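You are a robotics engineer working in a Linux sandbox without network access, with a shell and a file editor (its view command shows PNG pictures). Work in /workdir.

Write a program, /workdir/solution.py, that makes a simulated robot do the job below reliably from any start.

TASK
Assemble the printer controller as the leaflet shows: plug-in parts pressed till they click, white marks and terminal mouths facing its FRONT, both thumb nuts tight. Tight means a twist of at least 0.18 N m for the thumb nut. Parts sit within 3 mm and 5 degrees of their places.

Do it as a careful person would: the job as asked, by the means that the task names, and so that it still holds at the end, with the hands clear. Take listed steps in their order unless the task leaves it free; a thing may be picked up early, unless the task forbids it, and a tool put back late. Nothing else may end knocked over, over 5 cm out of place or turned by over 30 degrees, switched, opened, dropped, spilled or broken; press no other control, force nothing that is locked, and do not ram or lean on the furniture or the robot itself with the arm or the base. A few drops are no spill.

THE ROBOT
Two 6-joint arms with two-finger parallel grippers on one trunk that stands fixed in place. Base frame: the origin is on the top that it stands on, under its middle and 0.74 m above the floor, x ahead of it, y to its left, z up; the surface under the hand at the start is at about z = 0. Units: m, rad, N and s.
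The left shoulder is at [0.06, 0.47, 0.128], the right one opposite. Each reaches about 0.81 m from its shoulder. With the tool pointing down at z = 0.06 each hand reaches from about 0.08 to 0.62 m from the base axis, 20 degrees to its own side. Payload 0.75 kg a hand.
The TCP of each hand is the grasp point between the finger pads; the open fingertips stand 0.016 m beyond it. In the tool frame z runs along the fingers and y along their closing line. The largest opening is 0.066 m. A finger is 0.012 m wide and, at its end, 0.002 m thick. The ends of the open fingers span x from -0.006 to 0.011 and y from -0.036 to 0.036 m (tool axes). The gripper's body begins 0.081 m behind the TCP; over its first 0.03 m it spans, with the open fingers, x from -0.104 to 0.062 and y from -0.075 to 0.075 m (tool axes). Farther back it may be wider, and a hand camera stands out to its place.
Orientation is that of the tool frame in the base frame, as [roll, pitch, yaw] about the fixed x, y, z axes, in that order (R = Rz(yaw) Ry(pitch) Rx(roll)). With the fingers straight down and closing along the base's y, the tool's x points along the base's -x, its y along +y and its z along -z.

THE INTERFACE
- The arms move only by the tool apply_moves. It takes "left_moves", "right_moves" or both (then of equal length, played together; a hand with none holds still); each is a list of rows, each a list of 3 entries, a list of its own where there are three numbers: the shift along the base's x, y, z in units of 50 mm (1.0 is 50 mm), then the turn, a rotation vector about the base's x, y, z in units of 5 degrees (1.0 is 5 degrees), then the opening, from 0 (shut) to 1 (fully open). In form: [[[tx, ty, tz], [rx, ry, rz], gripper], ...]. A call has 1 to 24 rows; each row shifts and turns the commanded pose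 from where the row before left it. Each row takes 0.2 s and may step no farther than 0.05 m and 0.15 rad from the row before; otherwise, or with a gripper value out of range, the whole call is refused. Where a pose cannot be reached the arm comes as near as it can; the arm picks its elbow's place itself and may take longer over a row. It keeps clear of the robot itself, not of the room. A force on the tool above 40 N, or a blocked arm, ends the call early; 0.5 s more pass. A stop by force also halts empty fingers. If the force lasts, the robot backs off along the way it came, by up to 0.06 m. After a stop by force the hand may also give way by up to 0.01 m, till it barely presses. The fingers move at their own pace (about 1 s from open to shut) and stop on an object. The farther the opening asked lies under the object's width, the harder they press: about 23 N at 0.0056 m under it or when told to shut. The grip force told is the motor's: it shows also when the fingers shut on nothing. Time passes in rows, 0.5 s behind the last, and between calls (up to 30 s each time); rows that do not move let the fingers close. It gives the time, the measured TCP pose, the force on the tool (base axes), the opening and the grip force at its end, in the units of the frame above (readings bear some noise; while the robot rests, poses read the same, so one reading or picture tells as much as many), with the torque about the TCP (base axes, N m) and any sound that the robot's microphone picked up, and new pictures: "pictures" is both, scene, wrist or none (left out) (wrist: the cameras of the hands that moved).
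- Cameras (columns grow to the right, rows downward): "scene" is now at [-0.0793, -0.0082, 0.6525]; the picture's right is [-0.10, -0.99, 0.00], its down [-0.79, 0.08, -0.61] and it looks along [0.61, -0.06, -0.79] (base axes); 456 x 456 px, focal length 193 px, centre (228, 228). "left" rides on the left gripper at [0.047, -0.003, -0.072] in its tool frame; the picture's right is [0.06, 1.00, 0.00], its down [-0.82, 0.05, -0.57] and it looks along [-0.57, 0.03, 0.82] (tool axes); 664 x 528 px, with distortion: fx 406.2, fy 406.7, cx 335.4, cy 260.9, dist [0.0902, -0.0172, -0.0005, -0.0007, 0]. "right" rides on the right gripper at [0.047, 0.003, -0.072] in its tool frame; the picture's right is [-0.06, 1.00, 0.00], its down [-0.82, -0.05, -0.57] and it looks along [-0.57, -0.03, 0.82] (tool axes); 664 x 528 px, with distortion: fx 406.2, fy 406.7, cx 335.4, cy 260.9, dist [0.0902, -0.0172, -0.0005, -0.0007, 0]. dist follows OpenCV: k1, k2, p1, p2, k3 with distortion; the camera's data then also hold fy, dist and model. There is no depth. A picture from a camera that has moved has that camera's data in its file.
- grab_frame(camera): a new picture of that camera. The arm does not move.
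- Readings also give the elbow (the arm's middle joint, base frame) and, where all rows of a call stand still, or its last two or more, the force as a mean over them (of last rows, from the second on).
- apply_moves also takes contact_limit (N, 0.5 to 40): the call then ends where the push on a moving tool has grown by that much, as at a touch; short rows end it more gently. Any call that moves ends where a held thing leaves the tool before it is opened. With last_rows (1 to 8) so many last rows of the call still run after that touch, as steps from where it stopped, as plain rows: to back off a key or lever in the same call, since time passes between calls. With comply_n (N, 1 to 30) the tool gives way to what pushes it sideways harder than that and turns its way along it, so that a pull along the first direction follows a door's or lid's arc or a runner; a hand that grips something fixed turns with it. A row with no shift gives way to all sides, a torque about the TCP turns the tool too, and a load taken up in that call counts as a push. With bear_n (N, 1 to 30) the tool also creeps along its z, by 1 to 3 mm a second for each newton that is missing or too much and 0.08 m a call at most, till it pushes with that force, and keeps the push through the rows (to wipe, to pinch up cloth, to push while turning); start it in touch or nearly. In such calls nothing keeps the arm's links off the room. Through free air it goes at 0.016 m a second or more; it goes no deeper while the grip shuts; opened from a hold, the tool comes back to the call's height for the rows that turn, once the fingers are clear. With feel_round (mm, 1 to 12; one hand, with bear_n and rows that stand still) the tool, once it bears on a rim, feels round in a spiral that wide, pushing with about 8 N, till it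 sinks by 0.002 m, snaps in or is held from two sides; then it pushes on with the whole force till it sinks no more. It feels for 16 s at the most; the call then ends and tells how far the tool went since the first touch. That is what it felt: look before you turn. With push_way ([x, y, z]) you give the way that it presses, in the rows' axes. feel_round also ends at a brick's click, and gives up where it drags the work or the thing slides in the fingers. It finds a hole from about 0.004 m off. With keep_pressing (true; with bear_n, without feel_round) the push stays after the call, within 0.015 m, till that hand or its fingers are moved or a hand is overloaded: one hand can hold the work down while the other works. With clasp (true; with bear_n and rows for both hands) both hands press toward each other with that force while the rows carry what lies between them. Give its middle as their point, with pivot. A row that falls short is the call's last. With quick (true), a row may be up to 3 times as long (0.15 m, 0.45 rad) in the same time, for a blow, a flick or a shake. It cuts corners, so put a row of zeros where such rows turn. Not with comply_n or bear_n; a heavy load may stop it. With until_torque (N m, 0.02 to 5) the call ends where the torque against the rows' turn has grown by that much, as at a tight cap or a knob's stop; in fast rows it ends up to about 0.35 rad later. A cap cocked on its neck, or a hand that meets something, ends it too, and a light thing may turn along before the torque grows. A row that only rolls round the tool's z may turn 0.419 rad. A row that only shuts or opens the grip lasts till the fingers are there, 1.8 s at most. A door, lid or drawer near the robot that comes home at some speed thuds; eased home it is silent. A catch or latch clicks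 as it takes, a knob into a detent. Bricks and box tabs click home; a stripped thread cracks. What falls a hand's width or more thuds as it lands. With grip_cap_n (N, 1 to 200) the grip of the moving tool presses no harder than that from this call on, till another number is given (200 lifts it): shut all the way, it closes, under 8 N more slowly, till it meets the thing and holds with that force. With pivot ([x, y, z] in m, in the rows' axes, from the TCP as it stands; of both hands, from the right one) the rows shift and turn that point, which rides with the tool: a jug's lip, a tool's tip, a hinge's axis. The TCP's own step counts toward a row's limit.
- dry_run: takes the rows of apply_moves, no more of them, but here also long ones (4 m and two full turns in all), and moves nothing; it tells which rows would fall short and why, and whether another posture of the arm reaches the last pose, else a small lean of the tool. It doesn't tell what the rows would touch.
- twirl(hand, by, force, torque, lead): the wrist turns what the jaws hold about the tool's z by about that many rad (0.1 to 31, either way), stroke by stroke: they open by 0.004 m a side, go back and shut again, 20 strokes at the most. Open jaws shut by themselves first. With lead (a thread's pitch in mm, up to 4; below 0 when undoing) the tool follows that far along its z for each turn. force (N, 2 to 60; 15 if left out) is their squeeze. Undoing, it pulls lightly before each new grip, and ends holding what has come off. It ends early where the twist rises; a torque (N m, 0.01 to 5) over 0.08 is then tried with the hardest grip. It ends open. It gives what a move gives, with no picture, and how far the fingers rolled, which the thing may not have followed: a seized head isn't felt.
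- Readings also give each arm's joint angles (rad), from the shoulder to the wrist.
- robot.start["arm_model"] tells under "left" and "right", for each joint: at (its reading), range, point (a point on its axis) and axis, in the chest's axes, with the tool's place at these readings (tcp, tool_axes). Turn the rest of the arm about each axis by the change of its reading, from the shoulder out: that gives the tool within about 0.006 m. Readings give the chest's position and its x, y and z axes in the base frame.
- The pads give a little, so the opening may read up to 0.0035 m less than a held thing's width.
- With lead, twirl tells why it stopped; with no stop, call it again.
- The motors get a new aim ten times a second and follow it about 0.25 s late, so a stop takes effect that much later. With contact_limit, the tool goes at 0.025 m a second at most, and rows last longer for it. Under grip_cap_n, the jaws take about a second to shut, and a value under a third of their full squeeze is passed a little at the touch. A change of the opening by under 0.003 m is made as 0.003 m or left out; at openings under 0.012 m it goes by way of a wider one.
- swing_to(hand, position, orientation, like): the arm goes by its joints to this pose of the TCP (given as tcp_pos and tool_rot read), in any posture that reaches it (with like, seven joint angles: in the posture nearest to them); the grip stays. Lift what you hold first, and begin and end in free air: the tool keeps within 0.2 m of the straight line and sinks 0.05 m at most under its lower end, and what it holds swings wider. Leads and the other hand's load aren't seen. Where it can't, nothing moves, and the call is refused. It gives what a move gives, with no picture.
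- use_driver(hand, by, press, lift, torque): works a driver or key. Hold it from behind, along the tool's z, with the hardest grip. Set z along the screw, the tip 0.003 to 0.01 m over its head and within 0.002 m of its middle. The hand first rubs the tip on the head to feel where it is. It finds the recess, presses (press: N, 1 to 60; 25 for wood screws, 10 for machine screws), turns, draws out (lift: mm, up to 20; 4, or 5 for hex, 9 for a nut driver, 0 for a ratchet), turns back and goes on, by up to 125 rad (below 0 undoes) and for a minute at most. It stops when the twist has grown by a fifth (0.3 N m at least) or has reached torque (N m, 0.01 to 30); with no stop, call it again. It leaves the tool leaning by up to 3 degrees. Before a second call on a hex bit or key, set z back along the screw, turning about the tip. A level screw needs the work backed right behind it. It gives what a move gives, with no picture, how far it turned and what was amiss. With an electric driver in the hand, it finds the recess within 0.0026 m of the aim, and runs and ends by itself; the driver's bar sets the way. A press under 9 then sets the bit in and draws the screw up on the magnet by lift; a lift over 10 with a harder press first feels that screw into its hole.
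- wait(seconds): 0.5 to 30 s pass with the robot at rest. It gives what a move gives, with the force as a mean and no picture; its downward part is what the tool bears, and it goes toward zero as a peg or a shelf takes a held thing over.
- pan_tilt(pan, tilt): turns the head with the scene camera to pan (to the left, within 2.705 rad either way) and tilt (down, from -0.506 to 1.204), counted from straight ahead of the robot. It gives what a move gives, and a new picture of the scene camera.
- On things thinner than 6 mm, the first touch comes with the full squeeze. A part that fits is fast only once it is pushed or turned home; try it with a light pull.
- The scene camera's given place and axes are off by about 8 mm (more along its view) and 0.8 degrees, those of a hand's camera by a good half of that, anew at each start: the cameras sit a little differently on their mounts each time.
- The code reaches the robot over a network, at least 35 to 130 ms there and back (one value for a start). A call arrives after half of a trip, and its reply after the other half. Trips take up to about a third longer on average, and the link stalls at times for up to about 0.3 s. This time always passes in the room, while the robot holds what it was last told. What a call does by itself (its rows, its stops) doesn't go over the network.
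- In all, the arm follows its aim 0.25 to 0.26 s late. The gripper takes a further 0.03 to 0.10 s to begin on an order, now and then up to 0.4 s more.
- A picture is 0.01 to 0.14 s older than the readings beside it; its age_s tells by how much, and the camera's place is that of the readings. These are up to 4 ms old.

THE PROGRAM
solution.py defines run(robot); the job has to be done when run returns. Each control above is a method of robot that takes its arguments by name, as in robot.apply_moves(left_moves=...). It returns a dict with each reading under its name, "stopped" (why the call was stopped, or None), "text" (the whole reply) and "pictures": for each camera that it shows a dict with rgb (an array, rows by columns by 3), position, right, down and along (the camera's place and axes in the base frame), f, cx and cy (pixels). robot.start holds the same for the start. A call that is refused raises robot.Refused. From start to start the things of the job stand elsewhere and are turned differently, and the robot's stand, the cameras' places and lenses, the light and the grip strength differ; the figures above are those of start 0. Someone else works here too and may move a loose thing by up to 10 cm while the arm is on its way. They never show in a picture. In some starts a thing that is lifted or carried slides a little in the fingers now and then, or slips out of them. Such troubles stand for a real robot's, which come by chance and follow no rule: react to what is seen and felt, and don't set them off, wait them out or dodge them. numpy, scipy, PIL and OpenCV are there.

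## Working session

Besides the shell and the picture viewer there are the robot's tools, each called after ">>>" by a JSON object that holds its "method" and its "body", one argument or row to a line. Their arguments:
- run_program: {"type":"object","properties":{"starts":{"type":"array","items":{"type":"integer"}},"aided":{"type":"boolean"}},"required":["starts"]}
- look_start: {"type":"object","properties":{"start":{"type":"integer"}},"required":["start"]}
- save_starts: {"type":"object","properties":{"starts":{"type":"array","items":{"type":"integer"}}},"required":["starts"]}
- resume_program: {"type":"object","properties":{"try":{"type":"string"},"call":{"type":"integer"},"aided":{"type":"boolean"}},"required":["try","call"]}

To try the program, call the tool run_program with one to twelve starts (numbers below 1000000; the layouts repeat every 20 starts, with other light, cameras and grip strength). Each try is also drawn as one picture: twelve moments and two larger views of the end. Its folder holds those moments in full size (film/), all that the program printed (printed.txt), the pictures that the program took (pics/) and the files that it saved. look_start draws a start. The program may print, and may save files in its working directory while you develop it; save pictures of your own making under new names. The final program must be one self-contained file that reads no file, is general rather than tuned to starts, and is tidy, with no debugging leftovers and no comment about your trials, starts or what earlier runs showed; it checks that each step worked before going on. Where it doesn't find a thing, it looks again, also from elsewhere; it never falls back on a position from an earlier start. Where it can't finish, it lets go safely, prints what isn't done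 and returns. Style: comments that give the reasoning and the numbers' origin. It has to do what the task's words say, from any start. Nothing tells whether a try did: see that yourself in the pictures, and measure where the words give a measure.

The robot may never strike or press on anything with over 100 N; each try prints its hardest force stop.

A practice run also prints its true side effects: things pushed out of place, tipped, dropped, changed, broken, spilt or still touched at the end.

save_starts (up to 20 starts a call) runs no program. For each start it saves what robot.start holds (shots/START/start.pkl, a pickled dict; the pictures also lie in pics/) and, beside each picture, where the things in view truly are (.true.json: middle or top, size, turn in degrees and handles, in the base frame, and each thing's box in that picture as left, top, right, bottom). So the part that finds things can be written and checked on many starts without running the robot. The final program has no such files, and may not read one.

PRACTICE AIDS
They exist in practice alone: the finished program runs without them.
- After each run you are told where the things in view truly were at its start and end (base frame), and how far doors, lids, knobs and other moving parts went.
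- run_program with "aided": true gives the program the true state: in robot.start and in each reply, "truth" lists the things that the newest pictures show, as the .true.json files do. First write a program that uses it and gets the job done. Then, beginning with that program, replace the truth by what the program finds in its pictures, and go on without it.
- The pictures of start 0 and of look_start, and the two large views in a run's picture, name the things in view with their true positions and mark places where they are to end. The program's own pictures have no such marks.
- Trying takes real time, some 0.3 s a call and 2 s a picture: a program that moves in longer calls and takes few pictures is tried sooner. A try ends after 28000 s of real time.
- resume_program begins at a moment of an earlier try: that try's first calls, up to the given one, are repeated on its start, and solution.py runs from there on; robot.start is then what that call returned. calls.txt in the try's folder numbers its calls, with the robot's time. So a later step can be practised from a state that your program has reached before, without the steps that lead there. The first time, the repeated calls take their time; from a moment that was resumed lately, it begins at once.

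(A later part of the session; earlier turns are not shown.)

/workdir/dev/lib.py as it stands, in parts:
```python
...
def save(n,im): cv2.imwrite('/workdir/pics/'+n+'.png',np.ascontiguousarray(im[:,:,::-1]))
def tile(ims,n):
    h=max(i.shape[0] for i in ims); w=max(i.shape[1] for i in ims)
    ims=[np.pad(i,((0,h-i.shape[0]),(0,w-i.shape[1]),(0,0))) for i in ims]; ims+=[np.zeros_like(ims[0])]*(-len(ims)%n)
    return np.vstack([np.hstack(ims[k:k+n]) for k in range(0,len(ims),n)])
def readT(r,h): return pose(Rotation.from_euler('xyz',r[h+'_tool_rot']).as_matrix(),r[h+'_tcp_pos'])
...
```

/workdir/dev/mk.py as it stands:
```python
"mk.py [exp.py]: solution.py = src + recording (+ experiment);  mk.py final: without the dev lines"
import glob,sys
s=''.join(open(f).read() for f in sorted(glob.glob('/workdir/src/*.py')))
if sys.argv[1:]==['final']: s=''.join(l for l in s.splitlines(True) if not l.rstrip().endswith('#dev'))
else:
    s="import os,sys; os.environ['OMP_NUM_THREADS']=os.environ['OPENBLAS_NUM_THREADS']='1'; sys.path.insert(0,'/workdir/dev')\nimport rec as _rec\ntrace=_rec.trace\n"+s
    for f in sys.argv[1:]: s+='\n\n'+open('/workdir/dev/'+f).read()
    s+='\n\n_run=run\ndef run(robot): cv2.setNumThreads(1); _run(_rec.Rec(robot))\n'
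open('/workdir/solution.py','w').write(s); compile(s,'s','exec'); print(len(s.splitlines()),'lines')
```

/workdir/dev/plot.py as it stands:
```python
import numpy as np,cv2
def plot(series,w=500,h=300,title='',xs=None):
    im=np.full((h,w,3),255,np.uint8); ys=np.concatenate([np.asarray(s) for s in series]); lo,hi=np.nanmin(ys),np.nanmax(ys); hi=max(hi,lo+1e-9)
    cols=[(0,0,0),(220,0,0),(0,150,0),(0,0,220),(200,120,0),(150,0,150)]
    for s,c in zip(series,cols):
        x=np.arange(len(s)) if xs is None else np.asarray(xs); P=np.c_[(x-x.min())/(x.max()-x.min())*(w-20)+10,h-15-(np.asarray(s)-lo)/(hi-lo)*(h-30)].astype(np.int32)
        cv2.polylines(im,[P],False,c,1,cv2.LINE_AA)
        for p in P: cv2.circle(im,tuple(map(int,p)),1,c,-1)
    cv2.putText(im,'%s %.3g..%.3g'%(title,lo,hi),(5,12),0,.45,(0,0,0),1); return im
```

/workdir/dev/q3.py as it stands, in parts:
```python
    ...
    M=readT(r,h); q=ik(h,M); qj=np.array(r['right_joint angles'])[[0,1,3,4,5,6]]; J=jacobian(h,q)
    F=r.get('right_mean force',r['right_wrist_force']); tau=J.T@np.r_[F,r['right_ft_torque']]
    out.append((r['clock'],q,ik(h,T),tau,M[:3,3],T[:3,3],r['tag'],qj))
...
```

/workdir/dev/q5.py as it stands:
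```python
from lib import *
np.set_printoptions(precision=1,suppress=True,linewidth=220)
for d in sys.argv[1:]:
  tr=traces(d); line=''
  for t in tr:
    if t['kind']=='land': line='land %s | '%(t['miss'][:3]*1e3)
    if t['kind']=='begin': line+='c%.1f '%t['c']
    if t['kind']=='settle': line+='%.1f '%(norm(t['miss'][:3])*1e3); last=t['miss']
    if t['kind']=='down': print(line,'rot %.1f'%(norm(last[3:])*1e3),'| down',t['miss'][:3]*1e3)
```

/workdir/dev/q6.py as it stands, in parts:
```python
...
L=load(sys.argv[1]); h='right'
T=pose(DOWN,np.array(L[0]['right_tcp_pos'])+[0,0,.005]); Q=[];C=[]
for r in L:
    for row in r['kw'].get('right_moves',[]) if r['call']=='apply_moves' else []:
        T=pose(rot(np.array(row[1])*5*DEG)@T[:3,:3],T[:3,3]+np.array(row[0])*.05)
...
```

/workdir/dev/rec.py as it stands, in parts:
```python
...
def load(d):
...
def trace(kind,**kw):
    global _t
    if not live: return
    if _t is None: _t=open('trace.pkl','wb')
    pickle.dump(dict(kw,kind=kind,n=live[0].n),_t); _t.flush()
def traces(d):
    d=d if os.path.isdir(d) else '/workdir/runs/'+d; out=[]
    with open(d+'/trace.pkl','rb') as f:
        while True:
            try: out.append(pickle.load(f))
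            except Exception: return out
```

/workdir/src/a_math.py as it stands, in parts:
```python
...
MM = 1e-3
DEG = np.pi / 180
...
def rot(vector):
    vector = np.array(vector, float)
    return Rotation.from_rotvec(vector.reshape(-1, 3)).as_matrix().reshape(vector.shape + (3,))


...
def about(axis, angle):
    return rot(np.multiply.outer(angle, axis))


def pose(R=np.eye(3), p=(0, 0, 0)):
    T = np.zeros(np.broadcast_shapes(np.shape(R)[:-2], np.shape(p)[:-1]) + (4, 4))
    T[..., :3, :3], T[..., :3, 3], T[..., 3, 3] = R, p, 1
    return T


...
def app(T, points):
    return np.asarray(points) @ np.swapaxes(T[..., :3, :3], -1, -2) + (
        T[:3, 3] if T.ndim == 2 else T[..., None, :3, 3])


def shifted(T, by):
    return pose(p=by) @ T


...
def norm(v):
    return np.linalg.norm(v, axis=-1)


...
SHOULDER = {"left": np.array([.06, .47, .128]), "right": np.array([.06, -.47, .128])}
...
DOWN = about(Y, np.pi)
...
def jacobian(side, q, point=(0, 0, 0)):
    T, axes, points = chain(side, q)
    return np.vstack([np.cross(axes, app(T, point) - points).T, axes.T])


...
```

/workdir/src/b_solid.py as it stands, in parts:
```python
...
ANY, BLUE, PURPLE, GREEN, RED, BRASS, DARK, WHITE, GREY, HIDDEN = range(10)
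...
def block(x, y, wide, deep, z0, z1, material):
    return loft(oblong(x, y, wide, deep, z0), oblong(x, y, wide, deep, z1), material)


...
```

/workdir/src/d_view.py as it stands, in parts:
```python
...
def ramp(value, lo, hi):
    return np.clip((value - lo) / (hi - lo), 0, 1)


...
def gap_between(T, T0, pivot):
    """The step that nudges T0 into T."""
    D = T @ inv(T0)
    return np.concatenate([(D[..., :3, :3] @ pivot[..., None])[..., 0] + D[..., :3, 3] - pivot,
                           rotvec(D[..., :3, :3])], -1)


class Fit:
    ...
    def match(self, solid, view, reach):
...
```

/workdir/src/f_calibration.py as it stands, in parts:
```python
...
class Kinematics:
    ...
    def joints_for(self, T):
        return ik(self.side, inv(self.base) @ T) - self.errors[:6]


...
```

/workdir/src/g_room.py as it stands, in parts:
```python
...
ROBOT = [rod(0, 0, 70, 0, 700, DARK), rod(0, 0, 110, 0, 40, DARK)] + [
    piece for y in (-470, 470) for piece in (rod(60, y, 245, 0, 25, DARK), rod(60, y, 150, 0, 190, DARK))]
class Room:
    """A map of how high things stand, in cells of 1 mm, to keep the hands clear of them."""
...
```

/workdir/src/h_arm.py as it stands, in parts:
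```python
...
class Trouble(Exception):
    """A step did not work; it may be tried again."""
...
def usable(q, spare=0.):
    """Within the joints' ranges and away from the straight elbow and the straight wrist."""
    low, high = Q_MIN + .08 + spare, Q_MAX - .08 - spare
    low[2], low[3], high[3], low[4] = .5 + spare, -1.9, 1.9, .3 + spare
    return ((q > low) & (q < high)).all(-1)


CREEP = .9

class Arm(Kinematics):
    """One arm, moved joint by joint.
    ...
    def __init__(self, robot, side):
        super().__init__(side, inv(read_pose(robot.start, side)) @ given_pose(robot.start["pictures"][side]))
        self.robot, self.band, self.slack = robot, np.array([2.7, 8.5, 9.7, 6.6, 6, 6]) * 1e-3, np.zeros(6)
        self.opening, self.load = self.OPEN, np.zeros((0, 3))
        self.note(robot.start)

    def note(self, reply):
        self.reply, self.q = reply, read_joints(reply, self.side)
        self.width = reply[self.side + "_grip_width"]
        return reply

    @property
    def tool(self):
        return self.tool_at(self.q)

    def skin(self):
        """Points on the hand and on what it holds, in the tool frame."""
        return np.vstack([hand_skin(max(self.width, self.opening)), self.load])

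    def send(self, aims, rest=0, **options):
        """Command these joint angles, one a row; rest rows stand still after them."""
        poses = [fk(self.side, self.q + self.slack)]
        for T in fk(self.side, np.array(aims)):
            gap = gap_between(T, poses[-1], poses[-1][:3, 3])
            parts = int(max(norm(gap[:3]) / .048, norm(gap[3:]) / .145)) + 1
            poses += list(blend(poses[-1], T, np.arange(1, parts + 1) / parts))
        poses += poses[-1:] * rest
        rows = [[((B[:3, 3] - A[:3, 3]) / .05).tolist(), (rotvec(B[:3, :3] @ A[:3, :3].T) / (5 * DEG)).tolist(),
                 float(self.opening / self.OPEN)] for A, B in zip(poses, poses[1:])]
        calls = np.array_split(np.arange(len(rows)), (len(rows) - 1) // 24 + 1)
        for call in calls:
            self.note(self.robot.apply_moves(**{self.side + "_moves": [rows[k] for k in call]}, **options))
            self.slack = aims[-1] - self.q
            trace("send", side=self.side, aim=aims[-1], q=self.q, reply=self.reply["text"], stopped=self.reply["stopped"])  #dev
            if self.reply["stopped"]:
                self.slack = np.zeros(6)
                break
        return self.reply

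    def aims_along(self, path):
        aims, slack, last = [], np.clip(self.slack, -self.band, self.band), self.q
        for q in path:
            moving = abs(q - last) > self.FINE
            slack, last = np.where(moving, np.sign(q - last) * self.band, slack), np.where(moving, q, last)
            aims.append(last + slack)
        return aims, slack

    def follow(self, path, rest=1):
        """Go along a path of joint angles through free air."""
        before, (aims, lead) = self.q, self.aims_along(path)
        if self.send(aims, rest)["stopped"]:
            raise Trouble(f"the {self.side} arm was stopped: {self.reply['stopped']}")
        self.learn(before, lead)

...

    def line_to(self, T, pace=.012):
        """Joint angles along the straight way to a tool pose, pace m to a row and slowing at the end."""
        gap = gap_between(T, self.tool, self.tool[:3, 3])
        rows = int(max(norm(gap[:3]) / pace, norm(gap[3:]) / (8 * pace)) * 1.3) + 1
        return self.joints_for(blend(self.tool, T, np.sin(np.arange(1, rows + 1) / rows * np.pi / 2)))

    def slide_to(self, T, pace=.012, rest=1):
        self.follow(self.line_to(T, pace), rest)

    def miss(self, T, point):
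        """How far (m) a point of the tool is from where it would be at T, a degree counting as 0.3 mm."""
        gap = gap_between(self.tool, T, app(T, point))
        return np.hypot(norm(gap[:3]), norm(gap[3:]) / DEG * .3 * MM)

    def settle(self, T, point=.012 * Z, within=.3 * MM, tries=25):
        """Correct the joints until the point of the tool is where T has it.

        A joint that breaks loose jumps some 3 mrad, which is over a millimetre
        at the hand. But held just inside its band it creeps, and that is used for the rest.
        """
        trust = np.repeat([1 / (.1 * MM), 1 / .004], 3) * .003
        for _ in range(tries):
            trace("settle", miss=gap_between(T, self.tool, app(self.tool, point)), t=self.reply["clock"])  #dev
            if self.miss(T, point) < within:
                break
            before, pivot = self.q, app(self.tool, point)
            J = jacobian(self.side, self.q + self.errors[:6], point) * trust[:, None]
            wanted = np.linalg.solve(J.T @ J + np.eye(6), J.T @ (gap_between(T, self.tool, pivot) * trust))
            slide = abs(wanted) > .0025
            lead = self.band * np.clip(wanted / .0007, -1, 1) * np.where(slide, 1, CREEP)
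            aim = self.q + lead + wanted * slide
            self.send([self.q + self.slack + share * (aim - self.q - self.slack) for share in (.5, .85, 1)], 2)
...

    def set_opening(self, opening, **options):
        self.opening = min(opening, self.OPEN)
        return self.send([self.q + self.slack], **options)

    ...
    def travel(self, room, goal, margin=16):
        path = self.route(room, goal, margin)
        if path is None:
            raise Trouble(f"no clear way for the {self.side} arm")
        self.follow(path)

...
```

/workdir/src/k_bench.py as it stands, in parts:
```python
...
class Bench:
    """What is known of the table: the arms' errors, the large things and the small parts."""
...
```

View /workdir/pics/a.png

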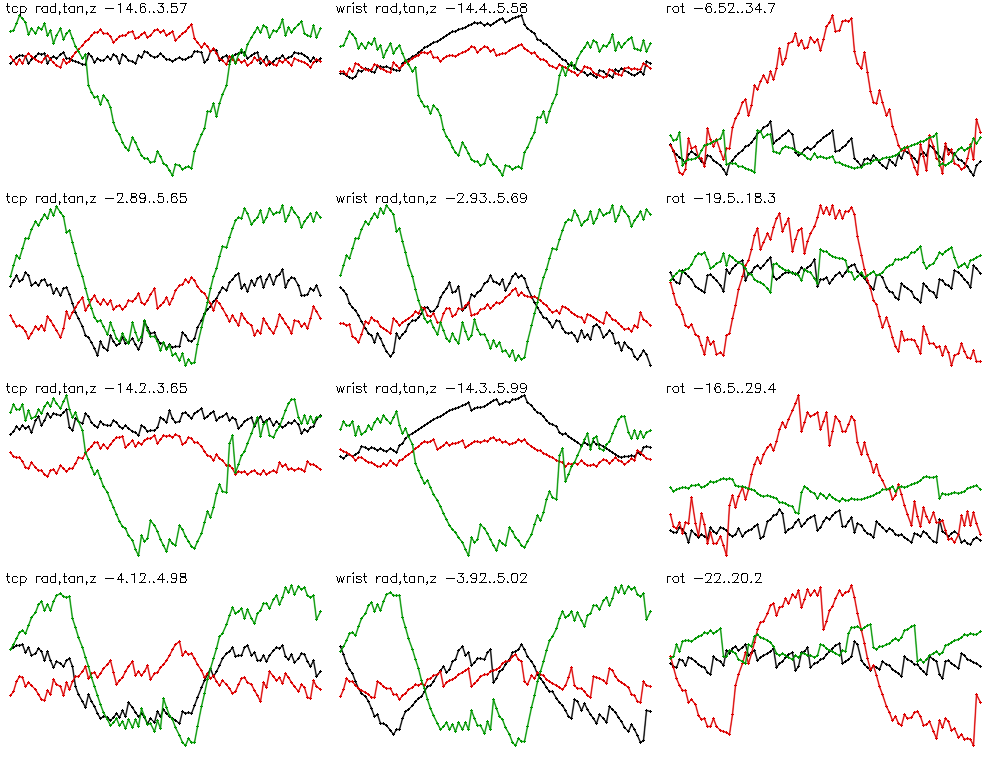

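```bash
cd /workdir && cat > dev/x2.py <<'E'
def run(robot):
    a=Arm(robot,'right'); room=Room([(ROBOT,np.eye(4)), ([block(350, 0, 500, 900, 0, 80, DARK)], np.eye(4))]); l=Arm(robot,'left'); l.travel(room,Bench.PARKED['left'])
    for p in ((.36,-.04,.16),(.2,-.25,.16)):
        robot.tag='go'; a.travel(room,a.joints_for(pose(DOWN,p))); aim=a.q+a.slack; robot.tag='ramp'; trace('begin')
        for n,s in ((20,1),(40,-1),(40,1)):
            for k in range(n):
                aim=aim+s*np.array([.5,1.2,1,.8,.8,.8])*1e-3; a.send([aim+[0,0,0,0,0,.04],aim]); trace('obs',q=a.q,aim=aim)
E
python dev/mk.py x2.py
```

```text
1407 lines
```

>>> {"method": "run_program", "body": {
  "starts": [5],
  "aided": true
}}

```text
start 5: the program ran to its end; ended at 203 s after 203 calls; force stops 0; side effects: none; picture: runs/015_start5/film.png
truly, at the start (base frame, m): controller chassis middle [0.345, 0.0, 0.042], turned -90.0 degrees; main board middle [0.278, 0.25, 0.031], turned -90.0 degrees; bridge pillar middle [0.507, -0.104, 0.007], turned 89.0 degrees; fan bridge middle [0.425, 0.25, 0.027], turned -90.0 degrees; motor driver middle [0.311, -0.199, 0.021], turned 57.0 degrees; motor driver middle [0.297, -0.399, 0.01], turned 16.0 degrees; motor driver middle [0.413, -0.369, 0.02], turned 141.0 degrees; motor driver middle [0.353, -0.364, 0.02], turned -105.0 degrees; network module middle [0.327, -0.156, 0.019], turned 83.0 degrees; flat fuse middle [0.505, -0.29, 0.003], turned 65.0 degrees; terminal block middle [0.068, -0.138, 0.007], turned 143.0 degrees; terminal block middle [0.096, -0.299, 0.007], turned -128.0 degrees; terminal block middle [0.197, -0.287, 0.016], turned -89.0 degrees; terminal block middle [0.2, -0.358, 0.016], turned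 31.0 degrees; thumb nut middle [0.44, -0.265, 0.017], turned -90.0 degrees; thumb nut middle [0.44, -0.325, 0.017], turned -90.0 degrees
truly, at the end (base frame, m): controller chassis middle [0.345, 0.0, 0.042], turned -90.0 degrees; main board middle [0.278, 0.25, 0.031], turned -90.0 degrees; bridge pillar middle [0.507, -0.104, 0.007], turned 89.0 degrees; fan bridge middle [0.425, 0.25, 0.027], turned -90.0 degrees; motor driver middle [0.311, -0.199, 0.021], turned 57.0 degrees; motor driver middle [0.297, -0.399, 0.01], turned 16.0 degrees; motor driver middle [0.413, -0.369, 0.02], turned 141.0 degrees; motor driver middle [0.353, -0.364, 0.02], turned -105.0 degrees; network module middle [0.327, -0.156, 0.019], turned 83.0 degrees; flat fuse middle [0.505, -0.29, 0.003], turned 65.0 degrees; flat fuse middle [0.328, -0.266, 0.012], turned 99.0 degrees; terminal block middle [0.068, -0.138, 0.007], turned 143.0 degrees; terminal block middle [0.096, -0.299, 0.007], turned -128.0 degrees; terminal block middle [0.197, -0.287, 0.016], turned -89.0 degrees; terminal block middle [0.2, -0.358, 0.016], turned 31.0 degrees; thumb nut middle [0.44, -0.265, 0.017], turned -90.0 degrees
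```

```bash
cd /workdir/dev; cat > q7.py <<'E'
from lib import *
from plot import plot
ims=[]
for d in sys.argv[1:]:
    o=[t for t in traces(d) if t['kind']=='obs']
    for part in (o[:100],o[100:]):
        q=np.array([t['q'] for t in part])*1e3; c=np.array([t['aim'] for t in part])*1e3
        for j in range(6): ims.append(plot([q[:,j]-q[0,j],c[:,j]-q[0,j]],330,150,'j%d'%(j+1)))
save('a',tile(ims,3))
E
python q7.py 015_start5
```

```text
(no output)
```

View /workdir/pics/a.png

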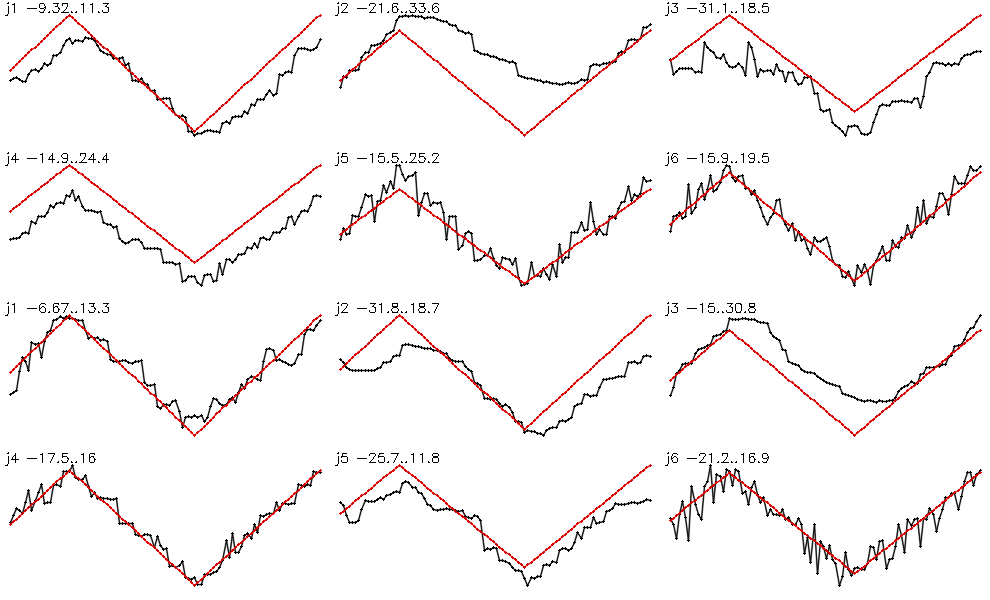

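```bash
cd /workdir
python - <<'E'
p='src/h_arm.py'; s=open(p).read()
a=s.index('    def aims_along'); b=s.index('    def line_to')
s=s[:a]+'''    def aims_along(self, path):
        aims, last = [], self.q
        for q in path:
            moving = abs(q - last) > self.FINE
            self.lead, last = np.where(moving, np.sign(q - last) * self.band, self.lead), np.where(moving, q, last)
            aims.append(q + self.lead)
        return aims

    def follow(self, path, rest=1):
        """Go along a path of joint angles through free air."""
        if self.send(self.aims_along(path), rest)["stopped"]:
            raise Trouble(f"the {self.side} arm was stopped: {self.reply['stopped']}")

'''+s[b:]
s=s.replace("self.q + self.slack","self.q + self.lead").replace('''            self.slack = aims[-1] - self.q
''','').replace("self.slack = np.zeros(6)","self.lead = np.zeros(6)").replace("self.robot, self.band, self.slack = robot, np.array([2.7, 8.5, 9.7, 6.6, 6, 6]) * 1e-3, np.zeros(6)","self.robot, self.band, self.lead = robot, np.array([1.2, 6, 3, .7, .7, 1.5]) * 1e-3, np.zeros(6)")
a=s.index('    def miss'); b=s.index('    def set_opening')
s=s[:a]+'''    def miss(self, T, point):
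        """How far a point of the tool is from where it would be at T, as a share of what is borne.

        That is 0.3 mm sideways, 1 mm up or down and 0.8 degrees.
        """
        gap = gap_between(T, self.tool, app(self.tool, point))
        return max(norm(gap[:2]) / (.3 * MM), abs(gap[2]) / MM, norm(gap[3:]) / (.8 * DEG))

    def settle(self, T, point=.012 * Z, within=1., tries=15):
        """Correct the joints until the point of the tool is where T has it."""
        trust = .003 / np.array([.1 * MM, .1 * MM, .4 * MM, .005, .005, .005])
        for _ in range(tries):
            trace("settle", miss=gap_between(T, self.tool, app(self.tool, point)), t=self.reply["clock"])  #dev
            if self.miss(T, point) < within:
                break
            J = jacobian(self.side, self.q + self.errors[:6], point) * trust[:, None]
            gap = gap_between(T, self.tool, app(self.tool, point)) * trust
            wanted = np.linalg.solve(J.T @ J + np.eye(6), J.T @ gap) * GAIN
            self.follow([self.q + wanted * .6, self.q + wanted], 1)
        return self.miss(T, point)

'''+s[b:]
s=s.replace("CREEP = .9","GAIN = .7")
open(p,'w').write(s)
E
cat > dev/x3.py <<'E'
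def run(robot):
    global GAIN
    a=Arm(robot,'right'); room=Room([(ROBOT,np.eye(4)), ([block(350, 0, 500, 900, 0, 80, DARK)], np.eye(4))]); l=Arm(robot,'left'); l.travel(room,Bench.PARKED['left']); rng=np.random.default_rng(int(abs(a.q[0])*1e4)); band=a.band
    for k in range(12):
        GAIN,f=((.7,1),(.7,.5),(.5,1),(1,.5))[k%4]; a.band=band*f
        while True:
            G=pose(about(Z,rng.uniform(-3,3))@about(Y,rng.uniform(-.6,.6))@DOWN,rng.uniform((.25,-.15,.13),(.42,.05,.14)))
            if usable(a.joints_for(G),.05): break
        a.travel(room,a.joints_for(shifted(G,.03*Z))); trace('land',miss=gap_between(shifted(G,.03*Z),a.tool,a.tool[:3,3]))
        a.slide_to(G,.005); trace('begin',c=GAIN+f*10); m=a.settle(G,tries=14); G=shifted(G,-.004*Z)
        a.slide_to(G,.002); trace('down',miss=gap_between(G,a.tool,a.tool[:3,3]))
E
sed -i "s/line+='%.1f '%(norm(t\['miss'\]\[:3\])\*1e3)/line+='%.1f,%.0f '%(norm(t['miss'][:2])*1e3,t['miss'][2]*1e3)/" dev/q5.py; grep -n slack src/*.py; python dev/mk.py x3.py
```

```text
src/h_arm.py:37:    wanted path, and slack tracks how far each command now leads its joint.
1396 lines
```

>>> {"method": "run_program", "body": {
  "starts": [5,4],
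  "aided": true
}}

```text
start 5: the program ran to its end; ended at 284 s after 189 calls; force stops 0; side effects: none; picture: runs/016_start5/film.png
truly, at the start (base frame, m): controller chassis middle [0.345, 0.0, 0.042], turned -90.0 degrees; main board middle [0.278, 0.25, 0.031], turned -90.0 degrees; bridge pillar middle [0.507, -0.104, 0.007], turned 89.0 degrees; fan bridge middle [0.425, 0.25, 0.027], turned -90.0 degrees; motor driver middle [0.311, -0.199, 0.021], turned 57.0 degrees; motor driver middle [0.297, -0.399, 0.01], turned 16.0 degrees; motor driver middle [0.413, -0.369, 0.02], turned 141.0 degrees; motor driver middle [0.353, -0.364, 0.02], turned -105.0 degrees; network module middle [0.327, -0.156, 0.019], turned 83.0 degrees; flat fuse middle [0.505, -0.29, 0.003], turned 65.0 degrees; terminal block middle [0.068, -0.138, 0.007], turned 143.0 degrees; terminal block middle [0.096, -0.299, 0.007], turned -128.0 degrees; terminal block middle [0.197, -0.287, 0.016], turned -89.0 degrees; terminal block middle [0.2, -0.358, 0.016], turned 31.0 degrees; thumb nut middle [0.44, -0.265, 0.017], turned -90.0 degrees; thumb nut middle [0.44, -0.325, 0.017], turned -90.0 degrees
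truly, at the end (base frame, m): controller chassis middle [0.345, 0.0, 0.042], turned -90.0 degrees; main board middle [0.278, 0.25, 0.031], turned -90.0 degrees; fan bridge middle [0.425, 0.25, 0.027], turned -90.0 degrees; motor driver middle [0.448, -0.043, 0.02], turned 121.0 degrees; motor driver middle [0.311, -0.199, 0.021], turned 57.0 degrees; motor driver middle [0.297, -0.399, 0.01], turned 16.0 degrees; motor driver middle [0.413, -0.369, 0.02], turned 141.0 degrees; motor driver middle [0.353, -0.364, 0.02], turned -105.0 degrees; network module middle [0.327, -0.156, 0.019], turned 83.0 degrees; terminal block middle [0.068, -0.138, 0.007], turned 143.0 degrees; terminal block middle [0.096, -0.299, 0.007], turned -128.0 degrees; terminal block middle [0.197, -0.287, 0.016], turned -89.0 degrees; terminal block middle [0.2, -0.358, 0.016], turned 31.0 degrees; thumb nut middle [0.44, -0.265, 0.017], turned -90.0 degrees; controller kit board middle [0.34, 0.0, 0.01], turned -90.0 degrees; controller leaflet middle [0.619, -0.017, 0.133], turned -89.0 degrees

start 4: the program ran to its end; ended at 293 s after 197 calls; force stops 0; side effects: none; picture: runs/016_start4/film.png
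truly, at the start (base frame, m): controller chassis middle [0.299, 0.038, 0.042], turned -90.0 degrees; main board middle [0.231, 0.287, 0.031], turned -90.0 degrees; bridge pillar middle [0.432, -0.132, 0.026], turned -38.0 degrees; bridge pillar middle [0.427, -0.08, 0.026], turned 19.0 degrees; fan bridge middle [0.378, 0.288, 0.027], turned -90.0 degrees; motor driver middle [0.349, -0.105, 0.021], turned 116.0 degrees; motor driver middle [0.425, -0.033, 0.02], turned -15.0 degrees; motor driver middle [0.324, -0.209, 0.022], turned -90.0 degrees; motor driver middle [0.441, -0.249, 0.02], turned 105.0 degrees; motor driver middle [0.292, -0.327, 0.02], turned -126.0 degrees; network module middle [0.261, -0.107, 0.018], turned -93.0 degrees; terminal block middle [0.045, -0.086, 0.007], turned 46.0 degrees; terminal block middle [0.125, -0.301, 0.009], turned 147.0 degrees; terminal block middle [0.028, -0.203, 0.007], turned -42.0 degrees; terminal block middle [0.157, -0.26, 0.016], turned 11.0 degrees; thumb nut middle [0.393, -0.19, 0.017], turned 105.0 degrees
truly, at the end (base frame, m): controller chassis middle [0.299, 0.038, 0.042], turned -90.0 degrees; main board middle [0.231, 0.287, 0.031], turned -90.0 degrees; bridge pillar middle [0.432, -0.132, 0.026], turned -38.0 degrees; bridge pillar middle [0.427, -0.08, 0.026], turned 19.0 degrees; fan bridge middle [0.378, 0.288, 0.027], turned -90.0 degrees; motor driver middle [0.349, -0.105, 0.021], turned 116.0 degrees; motor driver middle [0.425, -0.033, 0.02], turned -15.0 degrees; motor driver middle [0.324, -0.209, 0.022], turned -90.0 degrees; motor driver middle [0.292, -0.327, 0.02], turned -126.0 degrees; network module middle [0.261, -0.107, 0.018], turned -93.0 degrees; terminal block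 middle [0.045, -0.086, 0.007], turned 46.0 degrees; terminal block middle [0.125, -0.301, 0.009], turned 147.0 degrees; terminal block middle [0.028, -0.203, 0.007], turned -42.0 degrees; terminal block middle [0.157, -0.26, 0.016], turned 11.0 degrees; thumb nut middle [0.385, -0.291, 0.017], turned 85.0 degrees; controller kit board middle [0.294, 0.038, 0.01], turned -90.0 degrees
```

```bash
cd /workdir/dev; python q5.py 016_start4 016_start5 | sort -t'|' -k2
```

```text
land [-2.1  1.4  7.3] | c10.5 0.6,15 0.5,11 1.8,2 1.8,0 1.0,0 1.1,-0 0.9,-1 0.1,1 0.7,1 0.8,0 0.8,-2 1.4,-2 1.6,0 0.5,0  rot 7.1 | down [-0.4 -0.8 -2.9]
land [ 0.1 -0.   3.1] | c10.5 0.8,-0 1.0,-1 0.9,-2 0.9,-2 0.8,-2 0.3,-3 1.3,-3 1.4,-2 1.3,-1 0.6,-1 0.6,-2 0.5,-2 0.3,-2 0.8,-2  rot 13.3 | down [ 0.5  1.4 -3.6]
land [-1.  -0.8  6.3] | c10.5 0.9,12 0.9,8 1.0,6 1.0,5 0.2,3 0.8,-2 0.9,-2 0.6,-2 0.3,-2 0.3,-2 0.6,-2 0.5,-2 0.5,-2 0.2,-2  rot 6.2 | down [-0.4 -0.2 -5. ]
land [-1.4  2.1  3.7] | c10.5 1.0,15 2.1,8 1.2,6 1.2,4 0.9,3 1.0,-2 0.2,-4 0.4,-4 0.7,-2 0.8,-2 0.7,-3 0.5,-2 1.0,-2 1.0,-3  rot 7.5 | down [-0.8  0.1 -2.9]
land [1.4 1.3 7.7] | c10.5 1.9,-3 1.0,-1 0.5,-1 0.3,-1 0.3,-1 0.7,-0 1.6,0 1.1,-1 0.5,-2 0.4,-2 0.2,-2 1.4,-2 0.3,-1 0.4,-2  rot 8.0 | down [-0.7 -1.1 -4.1]
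land [ 4.   7.6 -5.2] | c10.5 1.9,15 0.6,8 0.6,3 0.8,0 0.4,2 0.8,-1 1.0,-2 0.8,-5 0.5,2 0.9,-1 1.0,0 0.9,-0 1.0,-0 0.5,-7  rot 9.3 | down [2.6 1.1 6.3]
land [-1.1  1.2 11.5] | c10.7 0.5,0 1.1,-0 1.1,-0 0.3,-0 0.7,0 0.7,0 1.2,-1 1.1,-2 0.9,-2 0.6,-2 0.7,-2 0.4,-2 0.9,-2 1.0,-2  rot 12.6 | down [1.3 0.5 0.5]
land [ 0.6  3.  -0.7] | c10.7 0.7,-1 1.1,-0 1.0,1 0.8,3 0.8,4 0.8,4 0.8,4 0.9,2 0.6,2 0.7,1 0.5,1 0.4,0 0.2,-1  rot 2.4 | down [ 0.6  0.8 -3.3]
land [-1.9  1.2  7.3] | c10.7 0.7,-8 1.9,-3 1.8,-0 0.5,-1 0.4,-0 1.0,1 0.6,1 0.4,1 0.8,2 1.1,2 1.5,2 1.0,1 0.4,-0 0.6,-1  rot 7.6 | down [-0.4 -1.9 -4.7]
land [ 1.8 -0.3 15.3] | c10.7 1.4,-4 0.5,-0 0.3,-1 0.3,-0  rot 5.8 | down [-0.6  0.7 -2.8]
land [2.5 0.8 5.2] | c10.7 1.6,12 0.4,7 0.3,5 0.7,3 0.5,-1 0.6,-6 0.6,-6 0.0,-4 0.5,-3 0.6,-2 0.6,-2 0.4,-2 0.3,-1 0.1,-1  rot 5.8 | down [-0.9  0.5 -3.5]
land [-1.   0.  16.2] | c10.7 2.0,-6 0.7,-1 0.6,-1 0.5,-1 0.3,-2 0.3,-1 0.8,-1 0.9,0 1.0,0 1.0,0 1.0,-0 0.5,-0 0.4,-1 0.2,-1  rot 6.0 | down [-0.2 -0.2 -4.8]
land [ 0.7  0.9 -8.6] | c5.7 1.0,11 0.6,7 0.3,3 0.2,2 0.2,0  rot 11.5 | down [-0.3 -0.3 -4.3]
land [-1.8 -2.6  4.8] | c5.7 1.2,-2 1.0,-1 0.7,-0 1.0,0 0.6,0 0.6,0 0.7,-0 0.6,-1 0.5,-1 0.6,-1 0.5,-1 0.4,-1 0.7,-1 1.1,-1  rot 10.3 | down [ 0.6 -0.6 -2.2]
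land [-0.7 -3.6 -3.1] | c5.7 1.5,11 0.9,5 1.1,0 1.0,-0 0.6,-0 0.5,-1 0.4,-2 0.7,2 0.7,2 0.5,0 0.5,0 0.2,-1 0.9,-2 0.9,-2  rot 6.5 | down [ 0.6 -0.7  1.3]
land [0.2 0.1 4.4] | c5.7 1.6,6 0.8,6 0.1,4 1.0,2 0.6,-2 0.6,-3 1.4,-2 0.6,-2 0.7,-2 0.9,-1 0.7,-1 0.6,-1 0.4,-1 0.3,-1  rot 1.7 | down [-1.7 -1.6 -2.6]
land [-2.6  1.6 -0.2] | c5.7 1.8,-1 1.0,1 0.9,1 0.8,1 0.8,1 0.9,1 0.7,1 0.4,1 0.2,1  rot 8.0 | down [-0.7 -0.2  0.2]
land [-0.3 -5.1  7.5] | c5.7 2.9,-1 1.4,0 1.2,0 1.2,-0 0.4,-1 0.4,-2 0.4,-2 0.4,-2 0.8,-2 0.9,-1 0.8,-1 0.9,-1 0.9,-1 0.3,-0  rot 3.6 | down [ 0.6 -0.1 -1.5]
land [-0.4 -2.   4.6] | c6.0 0.9,0 1.0,-0 0.9,-0 0.9,-0 0.9,-0 0.8,-1 0.9,-1 0.4,-1 1.2,-1 1.0,-1 0.8,-1 1.0,2 2.0,2 1.0,0  rot 3.7 | down [-1.  -1.5 -5. ]
land [ 0.7 -1.5  9.6] | c6.0 1.0,-1 1.0,-1 0.7,-1 0.2,-1 1.3,-1 0.8,-1 0.6,-1 0.3,-1 0.5,-1 0.5,-0 0.7,0 0.9,0 0.9,0 0.8,1  rot 2.1 | down [-0.5 -1.6 -3.6]
land [-1.4 -1.  -4. ] | c6.0 1.0,14 1.6,4 0.4,-1 0.7,-4 0.6,-2 0.5,-2 0.4,-3 0.7,-0 0.6,-0 0.3,-2 1.4,-2 0.7,-1 0.6,-1 0.5,0  rot 3.6 | down [-1.5 -0.2 -2.4]
land [-1.5 -2.2 12.1] | c6.0 1.2,-0 1.1,-0 1.1,-1 1.1,-1 1.2,-2 0.7,-2 0.4,-2 0.1,-2 0.8,-2 0.7,-1 0.8,1 0.2,0  rot 6.2 | down [-0.2  0.6  0.9]
land [ 2.1 -2.  -3.7] | c6.0 1.3,11 1.7,5 0.3,-3 1.3,-3 1.2,-3 0.6,-2 1.4,1 0.7,-1 0.8,-1 0.6,-1 0.5,-1 0.5,-1 0.7,-0 0.8,0  rot 4.7 | down [-1.  -0.8 -0.5]
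land [ 0.  -2.  -1.2] | c6.0 1.6,-1 0.9,1 1.0,1 0.9,0 0.5,-0 0.6,-1 0.7,-1 0.5,-1 0.6,-1 0.7,-1 0.6,-0 1.2,-1 0.9,-1 0.7,-1  rot 4.6 | down [ 0.5 -1.4 -4.1]
```

```bash
cd /workdir/dev; cat > q8.py <<'E'
from lib import *
import collections,re
c=collections.Counter()
for d in sys.argv[1:]:
    for r in load(d):
        for l in r.get('text','').splitlines():
            if not re.match(r"(left|right)_|clock|chest|head pan|(left|right) joints allow",l): c[re.sub(r'-?[\d.]+','#',l)[:230]]+=1
for k,v in c.most_common(12): print(v,k)
L=load(sys.argv[1]); h='right'; T=pose(DOWN,np.array(L[0]['right_tcp_pos'])+[0,0,.005]); np.set_printoptions(precision=1); out=[]
for r in L[1:75]:
    rows=r['kw'].get('right_moves',[])
    for row in rows: T=pose(rot(np.array(row[1])*5*DEG)@T[:3,:3],T[:3,3]+np.array(row[0])*.05)
    g=gap_between(T,readT(r,h),readT(r,h)[:3,3])*1e3
    if len(rows)!=3: print(r['n'],len(rows),g,r['right_wrist_force'],[l[:150] for l in r['text'].splitlines() if 'command' in l])
E
python q8.py 016_start5 016_start4
```

```text
1 right hand out of reach, approached as far as the arm can: row # (row #: the arm is stretched; short by # m and # rad)
1 0 [ -0.   -0.1   5.1   5.6 -12.   -1.6] [3.8, 1.2, 2.0] []
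2 20 [  2.2   2.3   7.1   7.6 -17.7   2. ] [-8.2, -7.3, -4.2] []
3 20 [  1.2   1.2   8.9  15.  -16.6   2.6] [-8.5, -15.0, -2.7] []
4 8 [  1.4  -0.3  21.2  31.4 -27.5  -4.4] [8.7, 14.1, 1.7] []
19 4 [  0.    1.4   6.1  15.8 -12.4   3.7] [0.3, -0.1, 3.3] []
20 10 [ -0.5  -3.8  13.3  18.9 -16.4 -10. ] [8.0, 10.4, 0.5] []
21 8 [  0.7  -1.2  12.6  26.6 -22.9 -10.7] [6.4, 8.3, 0.9] []
36 4 [-0.1  0.8  2.4  2.8 -8.4 -1.3] [0.4, 0.3, 4.2] []
37 10 [-2.5  2.1  9.1 13.5 -3.5 -2.3] [-11.8, -15.7, -5.5] []
38 7 [ -2.2   1.6  23.5  36.5 -21.8   2.1] [11.6, 16.6, 2.0] []
53 4 [ -2.4  -0.1  18.9  30.6 -22.    1.3] [11.8, 13.2, 3.4] []
54 16 [ -2.2  -0.2  21.1  35.1 -14.5  -6.9] [7.9, 19.4, 2.5] []
55 16 [ -2.2  -2.2  17.6  34.2 -12.7  -0.1] [3.8, 16.7, 1.8] []
56 10 [-0.9 -1.4 16.9 45.  -9.8 -2.2] [2.8, 14.5, 0.1] []
71 5 [-0.2  0.4  5.6 15.9 -4.  -1.3] [-1.3, -5.7, 1.7] []
72 20 [  0.7   0.5  19.2  40.7 -13.9  -2.9] [-0.1, -1.1, -4.8] []
73 19 [  1.5  -0.2  21.2  39.1 -20.    2.6] [0.8, 0.8, -4.2] []
74 5 [  1.1  -1.5  17.6  36.9 -22.6  -2.4] [5.0, 14.8, 1.3] []
```

```bash
cd /workdir && python - <<'E'
p='src/h_arm.py'; s=open(p).read()
a=s.index('    def aims_along'); b=s.index('    def line_to')
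s=s[:a]+'''    @property
    def band(self):
        """As measured with slow ramps; the shoulder's grows with the load on it."""
        out = norm((self.tool[:3, 3] - SHOULDER[self.side])[:2])
        return np.array([1.8, 20 * out, 4.5, 1.2, 1.5, 2.5]) * 1e-3 * BAND

    def follow(self, path, rest=1):
        """Go along a path of joint angles through free air."""
        aims, lead, before, last = [], self.slack, self.q, self.q
        for q in path:
            # Full lead is given to a joint that is to move by more than its jitter.
            moving = ramp(abs(q - last), .0004, .0016)
            lead = lead + moving * (np.sign(q - last) * self.band - lead)
            last = np.where(moving > 0, q, last)
            aims.append(q + lead)
        if self.send(aims, rest)["stopped"]:
            raise Trouble(f"the {self.side} arm was stopped: {self.reply['stopped']}")
        # A joint that has just slid lies at the edge of its band, whatever was reckoned.
        slid = abs(self.q - before)
        self.slack += (lead - self.slack) * (.5 * ramp(slid, .001, .003) + .3 * ramp(slid, .01, .05))
        self.slack = np.clip(self.slack, -self.band, self.band)

'''+s[b:]
s=s.replace("self.q + self.lead","self.q + self.slack").replace('''            trace("send"''','''            self.slack = aims[-1] - self.q
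            trace("send"''').replace("self.lead = np.zeros(6)","self.slack = np.zeros(6)").replace("self.robot, self.band, self.lead = robot, np.array([1.2, 6, 3, .7, .7, 1.5]) * 1e-3, np.zeros(6)","self.robot, self.slack = robot, np.zeros(6)")
s=s.replace("GAIN = .7","GAIN, BAND = .7, 1").replace("self.follow([self.q + wanted * .6, self.q + wanted], 1)","self.follow([self.q + wanted], 1)")
open(p,'w').write(s)
p='dev/x3.py'; s=open(p).read()
s=s.replace("global GAIN","global GAIN,BAND").replace("; band=a.band","").replace("((.7,1),(.7,.5),(.5,1),(1,.5))[k%4]; a.band=band*f","((.6,1),(.6,.7),(.9,.7))[k%3]; BAND=f").replace("usable(a.joints_for(G),.05)","usable(a.joints_for(shifted(G,.03*Z)),.05)").replace("tries=14","tries=10")
open(p,'w').write(s)
E
python dev/mk.py x3.py
```

```text
1406 lines
```

>>> {"method": "run_program", "body": {
  "starts": [5,4],
  "aided": true
}}

```text
start 5: the program ran to its end; ended at 202 s after 136 calls; force stops 0; side effects: none; picture: runs/017_start5/film.png
truly, at the start (base frame, m): controller chassis middle [0.345, 0.0, 0.042], turned -90.0 degrees; main board middle [0.278, 0.25, 0.031], turned -90.0 degrees; bridge pillar middle [0.507, -0.104, 0.007], turned 89.0 degrees; fan bridge middle [0.425, 0.25, 0.027], turned -90.0 degrees; motor driver middle [0.311, -0.199, 0.021], turned 57.0 degrees; motor driver middle [0.297, -0.399, 0.01], turned 16.0 degrees; motor driver middle [0.413, -0.369, 0.02], turned 141.0 degrees; motor driver middle [0.353, -0.364, 0.02], turned -105.0 degrees; network module middle [0.327, -0.156, 0.019], turned 83.0 degrees; flat fuse middle [0.505, -0.29, 0.003], turned 65.0 degrees; terminal block middle [0.068, -0.138, 0.007], turned 143.0 degrees; terminal block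 middle [0.096, -0.299, 0.007], turned -128.0 degrees; terminal block middle [0.197, -0.287, 0.016], turned -89.0 degrees; terminal block middle [0.2, -0.358, 0.016], turned 31.0 degrees; thumb nut middle [0.44, -0.265, 0.017], turned -90.0 degrees; thumb nut middle [0.44, -0.325, 0.017], turned -90.0 degrees
truly, at the end (base frame, m): controller chassis middle [0.345, 0.0, 0.042], turned -90.0 degrees; main board middle [0.278, 0.25, 0.031], turned -90.0 degrees; fan bridge middle [0.425, 0.25, 0.027], turned -90.0 degrees; motor driver middle [0.448, -0.043, 0.02], turned 121.0 degrees; motor driver middle [0.311, -0.199, 0.021], turned 57.0 degrees; motor driver middle [0.297, -0.399, 0.01], turned 16.0 degrees; motor driver middle [0.413, -0.369, 0.02], turned 141.0 degrees; motor driver middle [0.353, -0.364, 0.02], turned -105.0 degrees; network module middle [0.327, -0.156, 0.019], turned 83.0 degrees; flat fuse middle [0.505, -0.29, 0.003], turned 65.0 degrees; flat fuse middle [0.328, -0.266, 0.012], turned 99.0 degrees; terminal block middle [0.068, -0.138, 0.007], turned 143.0 degrees; terminal block middle [0.096, -0.299, 0.007], turned -128.0 degrees; terminal block middle [0.197, -0.287, 0.016], turned -89.0 degrees; terminal block middle [0.2, -0.358, 0.016], turned 31.0 degrees; thumb nut middle [0.44, -0.265, 0.017], turned -90.0 degrees

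start 4: the program ran to its end; ended at 199 s after 130 calls; force stops 0; side effects: none; picture: runs/017_start4/film.png
truly, at the start (base frame, m): controller chassis middle [0.299, 0.038, 0.042], turned -90.0 degrees; main board middle [0.231, 0.287, 0.031], turned -90.0 degrees; bridge pillar middle [0.432, -0.132, 0.026], turned -38.0 degrees; bridge pillar middle [0.427, -0.08, 0.026], turned 19.0 degrees; fan bridge middle [0.378, 0.288, 0.027], turned -90.0 degrees; motor driver middle [0.349, -0.105, 0.021], turned 116.0 degrees; motor driver middle [0.425, -0.033, 0.02], turned -15.0 degrees; motor driver middle [0.324, -0.209, 0.022], turned -90.0 degrees; motor driver middle [0.441, -0.249, 0.02], turned 105.0 degrees; motor driver middle [0.292, -0.327, 0.02], turned -126.0 degrees; network module middle [0.261, -0.107, 0.018], turned -93.0 degrees; terminal block middle [0.045, -0.086, 0.007], turned 46.0 degrees; terminal block middle [0.125, -0.301, 0.009], turned 147.0 degrees; terminal block middle [0.028, -0.203, 0.007], turned -42.0 degrees; terminal block middle [0.157, -0.26, 0.016], turned 11.0 degrees; thumb nut middle [0.393, -0.19, 0.017], turned 105.0 degrees
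truly, at the end (base frame, m): controller chassis middle [0.299, 0.038, 0.042], turned -90.0 degrees; main board middle [0.231, 0.287, 0.031], turned -90.0 degrees; bridge pillar middle [0.432, -0.132, 0.026], turned -38.0 degrees; bridge pillar middle [0.427, -0.08, 0.026], turned 19.0 degrees; fan bridge middle [0.378, 0.288, 0.027], turned -90.0 degrees; motor driver middle [0.349, -0.105, 0.021], turned 116.0 degrees; motor driver middle [0.425, -0.033, 0.02], turned -15.0 degrees; motor driver middle [0.324, -0.209, 0.022], turned -90.0 degrees; motor driver middle [0.441, -0.249, 0.02], turned 105.0 degrees; motor driver middle [0.292, -0.327, 0.02], turned -126.0 degrees; network module middle [0.261, -0.107, 0.018], turned -93.0 degrees; flat fuse middle [0.294, -0.191, 0.012], turned 5.0 degrees; flat fuse middle [0.252, -0.305, 0.012], turned 112.0 degrees; terminal block middle [0.045, -0.086, 0.007], turned 46.0 degrees; terminal block middle [0.125, -0.301, 0.009], turned 147.0 degrees; terminal block middle [0.028, -0.203, 0.007], turned -42.0 degrees
```

```bash
cd /workdir/dev; python q5.py 017_start4 017_start5 | sort -t'|' -k2
```

```text
land [0.2 2.7 3.6] | c10.6 1.0,1 0.2,3 0.6,3 0.6,1 0.6,1 0.5,1 0.5,1 0.1,0  rot 1.5 | down [1.  1.1 0.4]
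land [ 1.2  1.  -2.1] | c10.6 1.3,-1 0.5,4 0.4,3 0.6,1 1.1,1 0.2,-2 0.2,-0  rot 4.1 | down [1.1 0.7 6.1]
land [-0.8 -0.7 -6.8] | c10.6 1.7,4 1.3,4 0.2,1  rot 8.9 | down [ 1.   0.  -0.5]
land [ 1.5 -1.4 -2.6] | c10.6 1.8,-1 0.1,1  rot 6.0 | down [ 0.3  1.5 -0.7]
land [-0.6 -1.   5.9] | c10.6 1.9,-5 0.7,-2 0.8,-1 0.9,-1 0.8,1 0.9,1 1.0,1 0.6,1 0.8,0 0.8,0  rot 3.8 | down [ 0.5  0.5 -0. ]
land [2.2 0.4 6.3] | c10.6 2.1,7 0.8,6 0.4,4 0.2,-1 0.4,-2 1.2,-2 1.0,-0 2.0,-0 0.8,-0 1.4,-4  rot 9.7 | down [0.4 0.6 0.7]
land [ 0.1 -0.2  4.4] | c10.6 2.3,-3 0.6,-1 0.3,-1  rot 7.7 | down [ 0.7  0.2 -1.7]
land [-1.4 -0.5  7. ] | c10.6 2.3,7 1.2,4 0.7,-0 0.7,-1 0.3,-1 1.0,-1 1.1,3 1.2,-1 1.1,-1 1.0,-1  rot 3.7 | down [ 0.5 -0.9 -2.5]
land [-0.8 -0.8  0.3] | c7.6 0.7,11 0.5,7 0.3,3 0.6,1 0.5,-2 0.0,2 1.1,-3 0.2,-3 0.3,-2 0.4,-2  rot 7.9 | down [ 0.   0.2 -0.1]
land [ 0.2 -1.  -0.9] | c7.6 0.8,-1 1.3,1 1.1,1 1.3,1 0.9,0 0.4,-0 0.4,-0 0.4,-0 0.4,-1 0.4,-1  rot 4.3 | down [-0.1 -0.3 -4. ]
land [-0.8 -0.9  3.7] | c7.6 0.8,-3 0.6,-2 1.2,0 1.1,0 1.0,0 0.9,-0 0.7,-1 0.3,-1 1.0,-1 1.0,-1  rot 7.8 | down [-0.4  0.4 -2.4]
land [-0.6 -1.7 -4.5] | c7.6 1.1,-6 1.8,-3 1.7,-1 1.3,0 0.3,0  rot 2.7 | down [0.8 0.8 0.6]
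land [ 0.9 -1.2 -0.4] | c7.6 1.3,0 0.7,-1 0.5,1 0.5,1 0.5,1 0.5,0 0.3,-0  rot 8.3 | down [ 1.8 -1.2 -4. ]
land [-2.3 -1.2 -8.3] | c7.6 2.3,-5 1.8,-4 0.9,-1 0.8,-1 1.4,-0 0.9,1 1.0,2 1.0,2 0.7,1 0.7,1  rot 3.3 | down [ 1.2 -1.3 -1.1]
land [-2.4 -1.5  0.7] | c7.6 2.5,-1 1.3,-1 1.3,-1 1.3,-2 0.6,-2 0.6,-1 0.7,-1 1.5,-1 0.4,2 2.3,1  rot 5.7 | down [-0.5 -0.3 -1.4]
land [ 0.2 -1.5 -9.5] | c7.6 2.8,-6 2.2,-1 1.5,1 0.1,-0  rot 9.9 | down [-0.6  0.   0.2]
land [ 0.1 -1.2  3.2] | c7.9 0.4,10 0.2,3 1.3,-3 0.7,1 0.6,-0 0.4,-1 1.5,-0 0.8,1 0.2,-4 0.3,-1  rot 5.5 | down [-0.4 -0.4 -0.3]
land [-1.8 -0.1  6.5] | c7.9 0.7,10 1.3,2 1.4,-2 1.4,3 1.3,0 0.7,-2 0.5,-3 0.5,-3 1.4,0 1.4,0  rot 4.9 | down [ 0.9 -0.3 -1.1]
land [-0.9 -2.5  1.2] | c7.9 1.0,9 2.1,0 2.0,-0 1.2,-1 0.6,0 0.7,-0 0.7,-0 0.8,-0 0.8,-0 0.7,-0  rot 3.4 | down [-0.4  0.4  0.6]
land [-0.6 -1.5  3.2] | c7.9 1.2,10 0.4,2 0.2,0  rot 6.6 | down [ 0.3  1.2 -0.3]
land [ 1.3 -0.9  0.7] | c7.9 1.7,-3 0.4,1 0.7,5 1.7,4 1.3,3 0.5,1 0.6,-0 1.0,-2 1.2,-2 0.5,-1  rot 3.6 | down [-0.2  0.7 -1.9]
land [-0.3 -1.1  0.4] | c7.9 1.7,7 0.5,2 0.4,1 0.4,-2 1.5,1 1.4,1 0.5,-0 0.6,-0 0.6,-1 0.2,0  rot 1.9 | down [-0.1 -0.1 -0.3]
land [-0.4  1.1 -4.9] | c7.9 1.9,-0 0.5,1 0.7,2 0.8,1 0.5,0 0.5,0 0.4,-0 0.6,0 0.6,-0 0.7,0  rot 2.2 | down [ 0.1  0.3 -2.1]
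land [-2.1 -0.2  0.2] | c7.9 2.2,-4 1.0,-4 0.9,-1 1.1,2 0.7,1 0.6,1 0.4,1 0.2,-1 1.4,-2 0.9,-1  rot 7.8 | down [-0.2  1.2  0.1]
```

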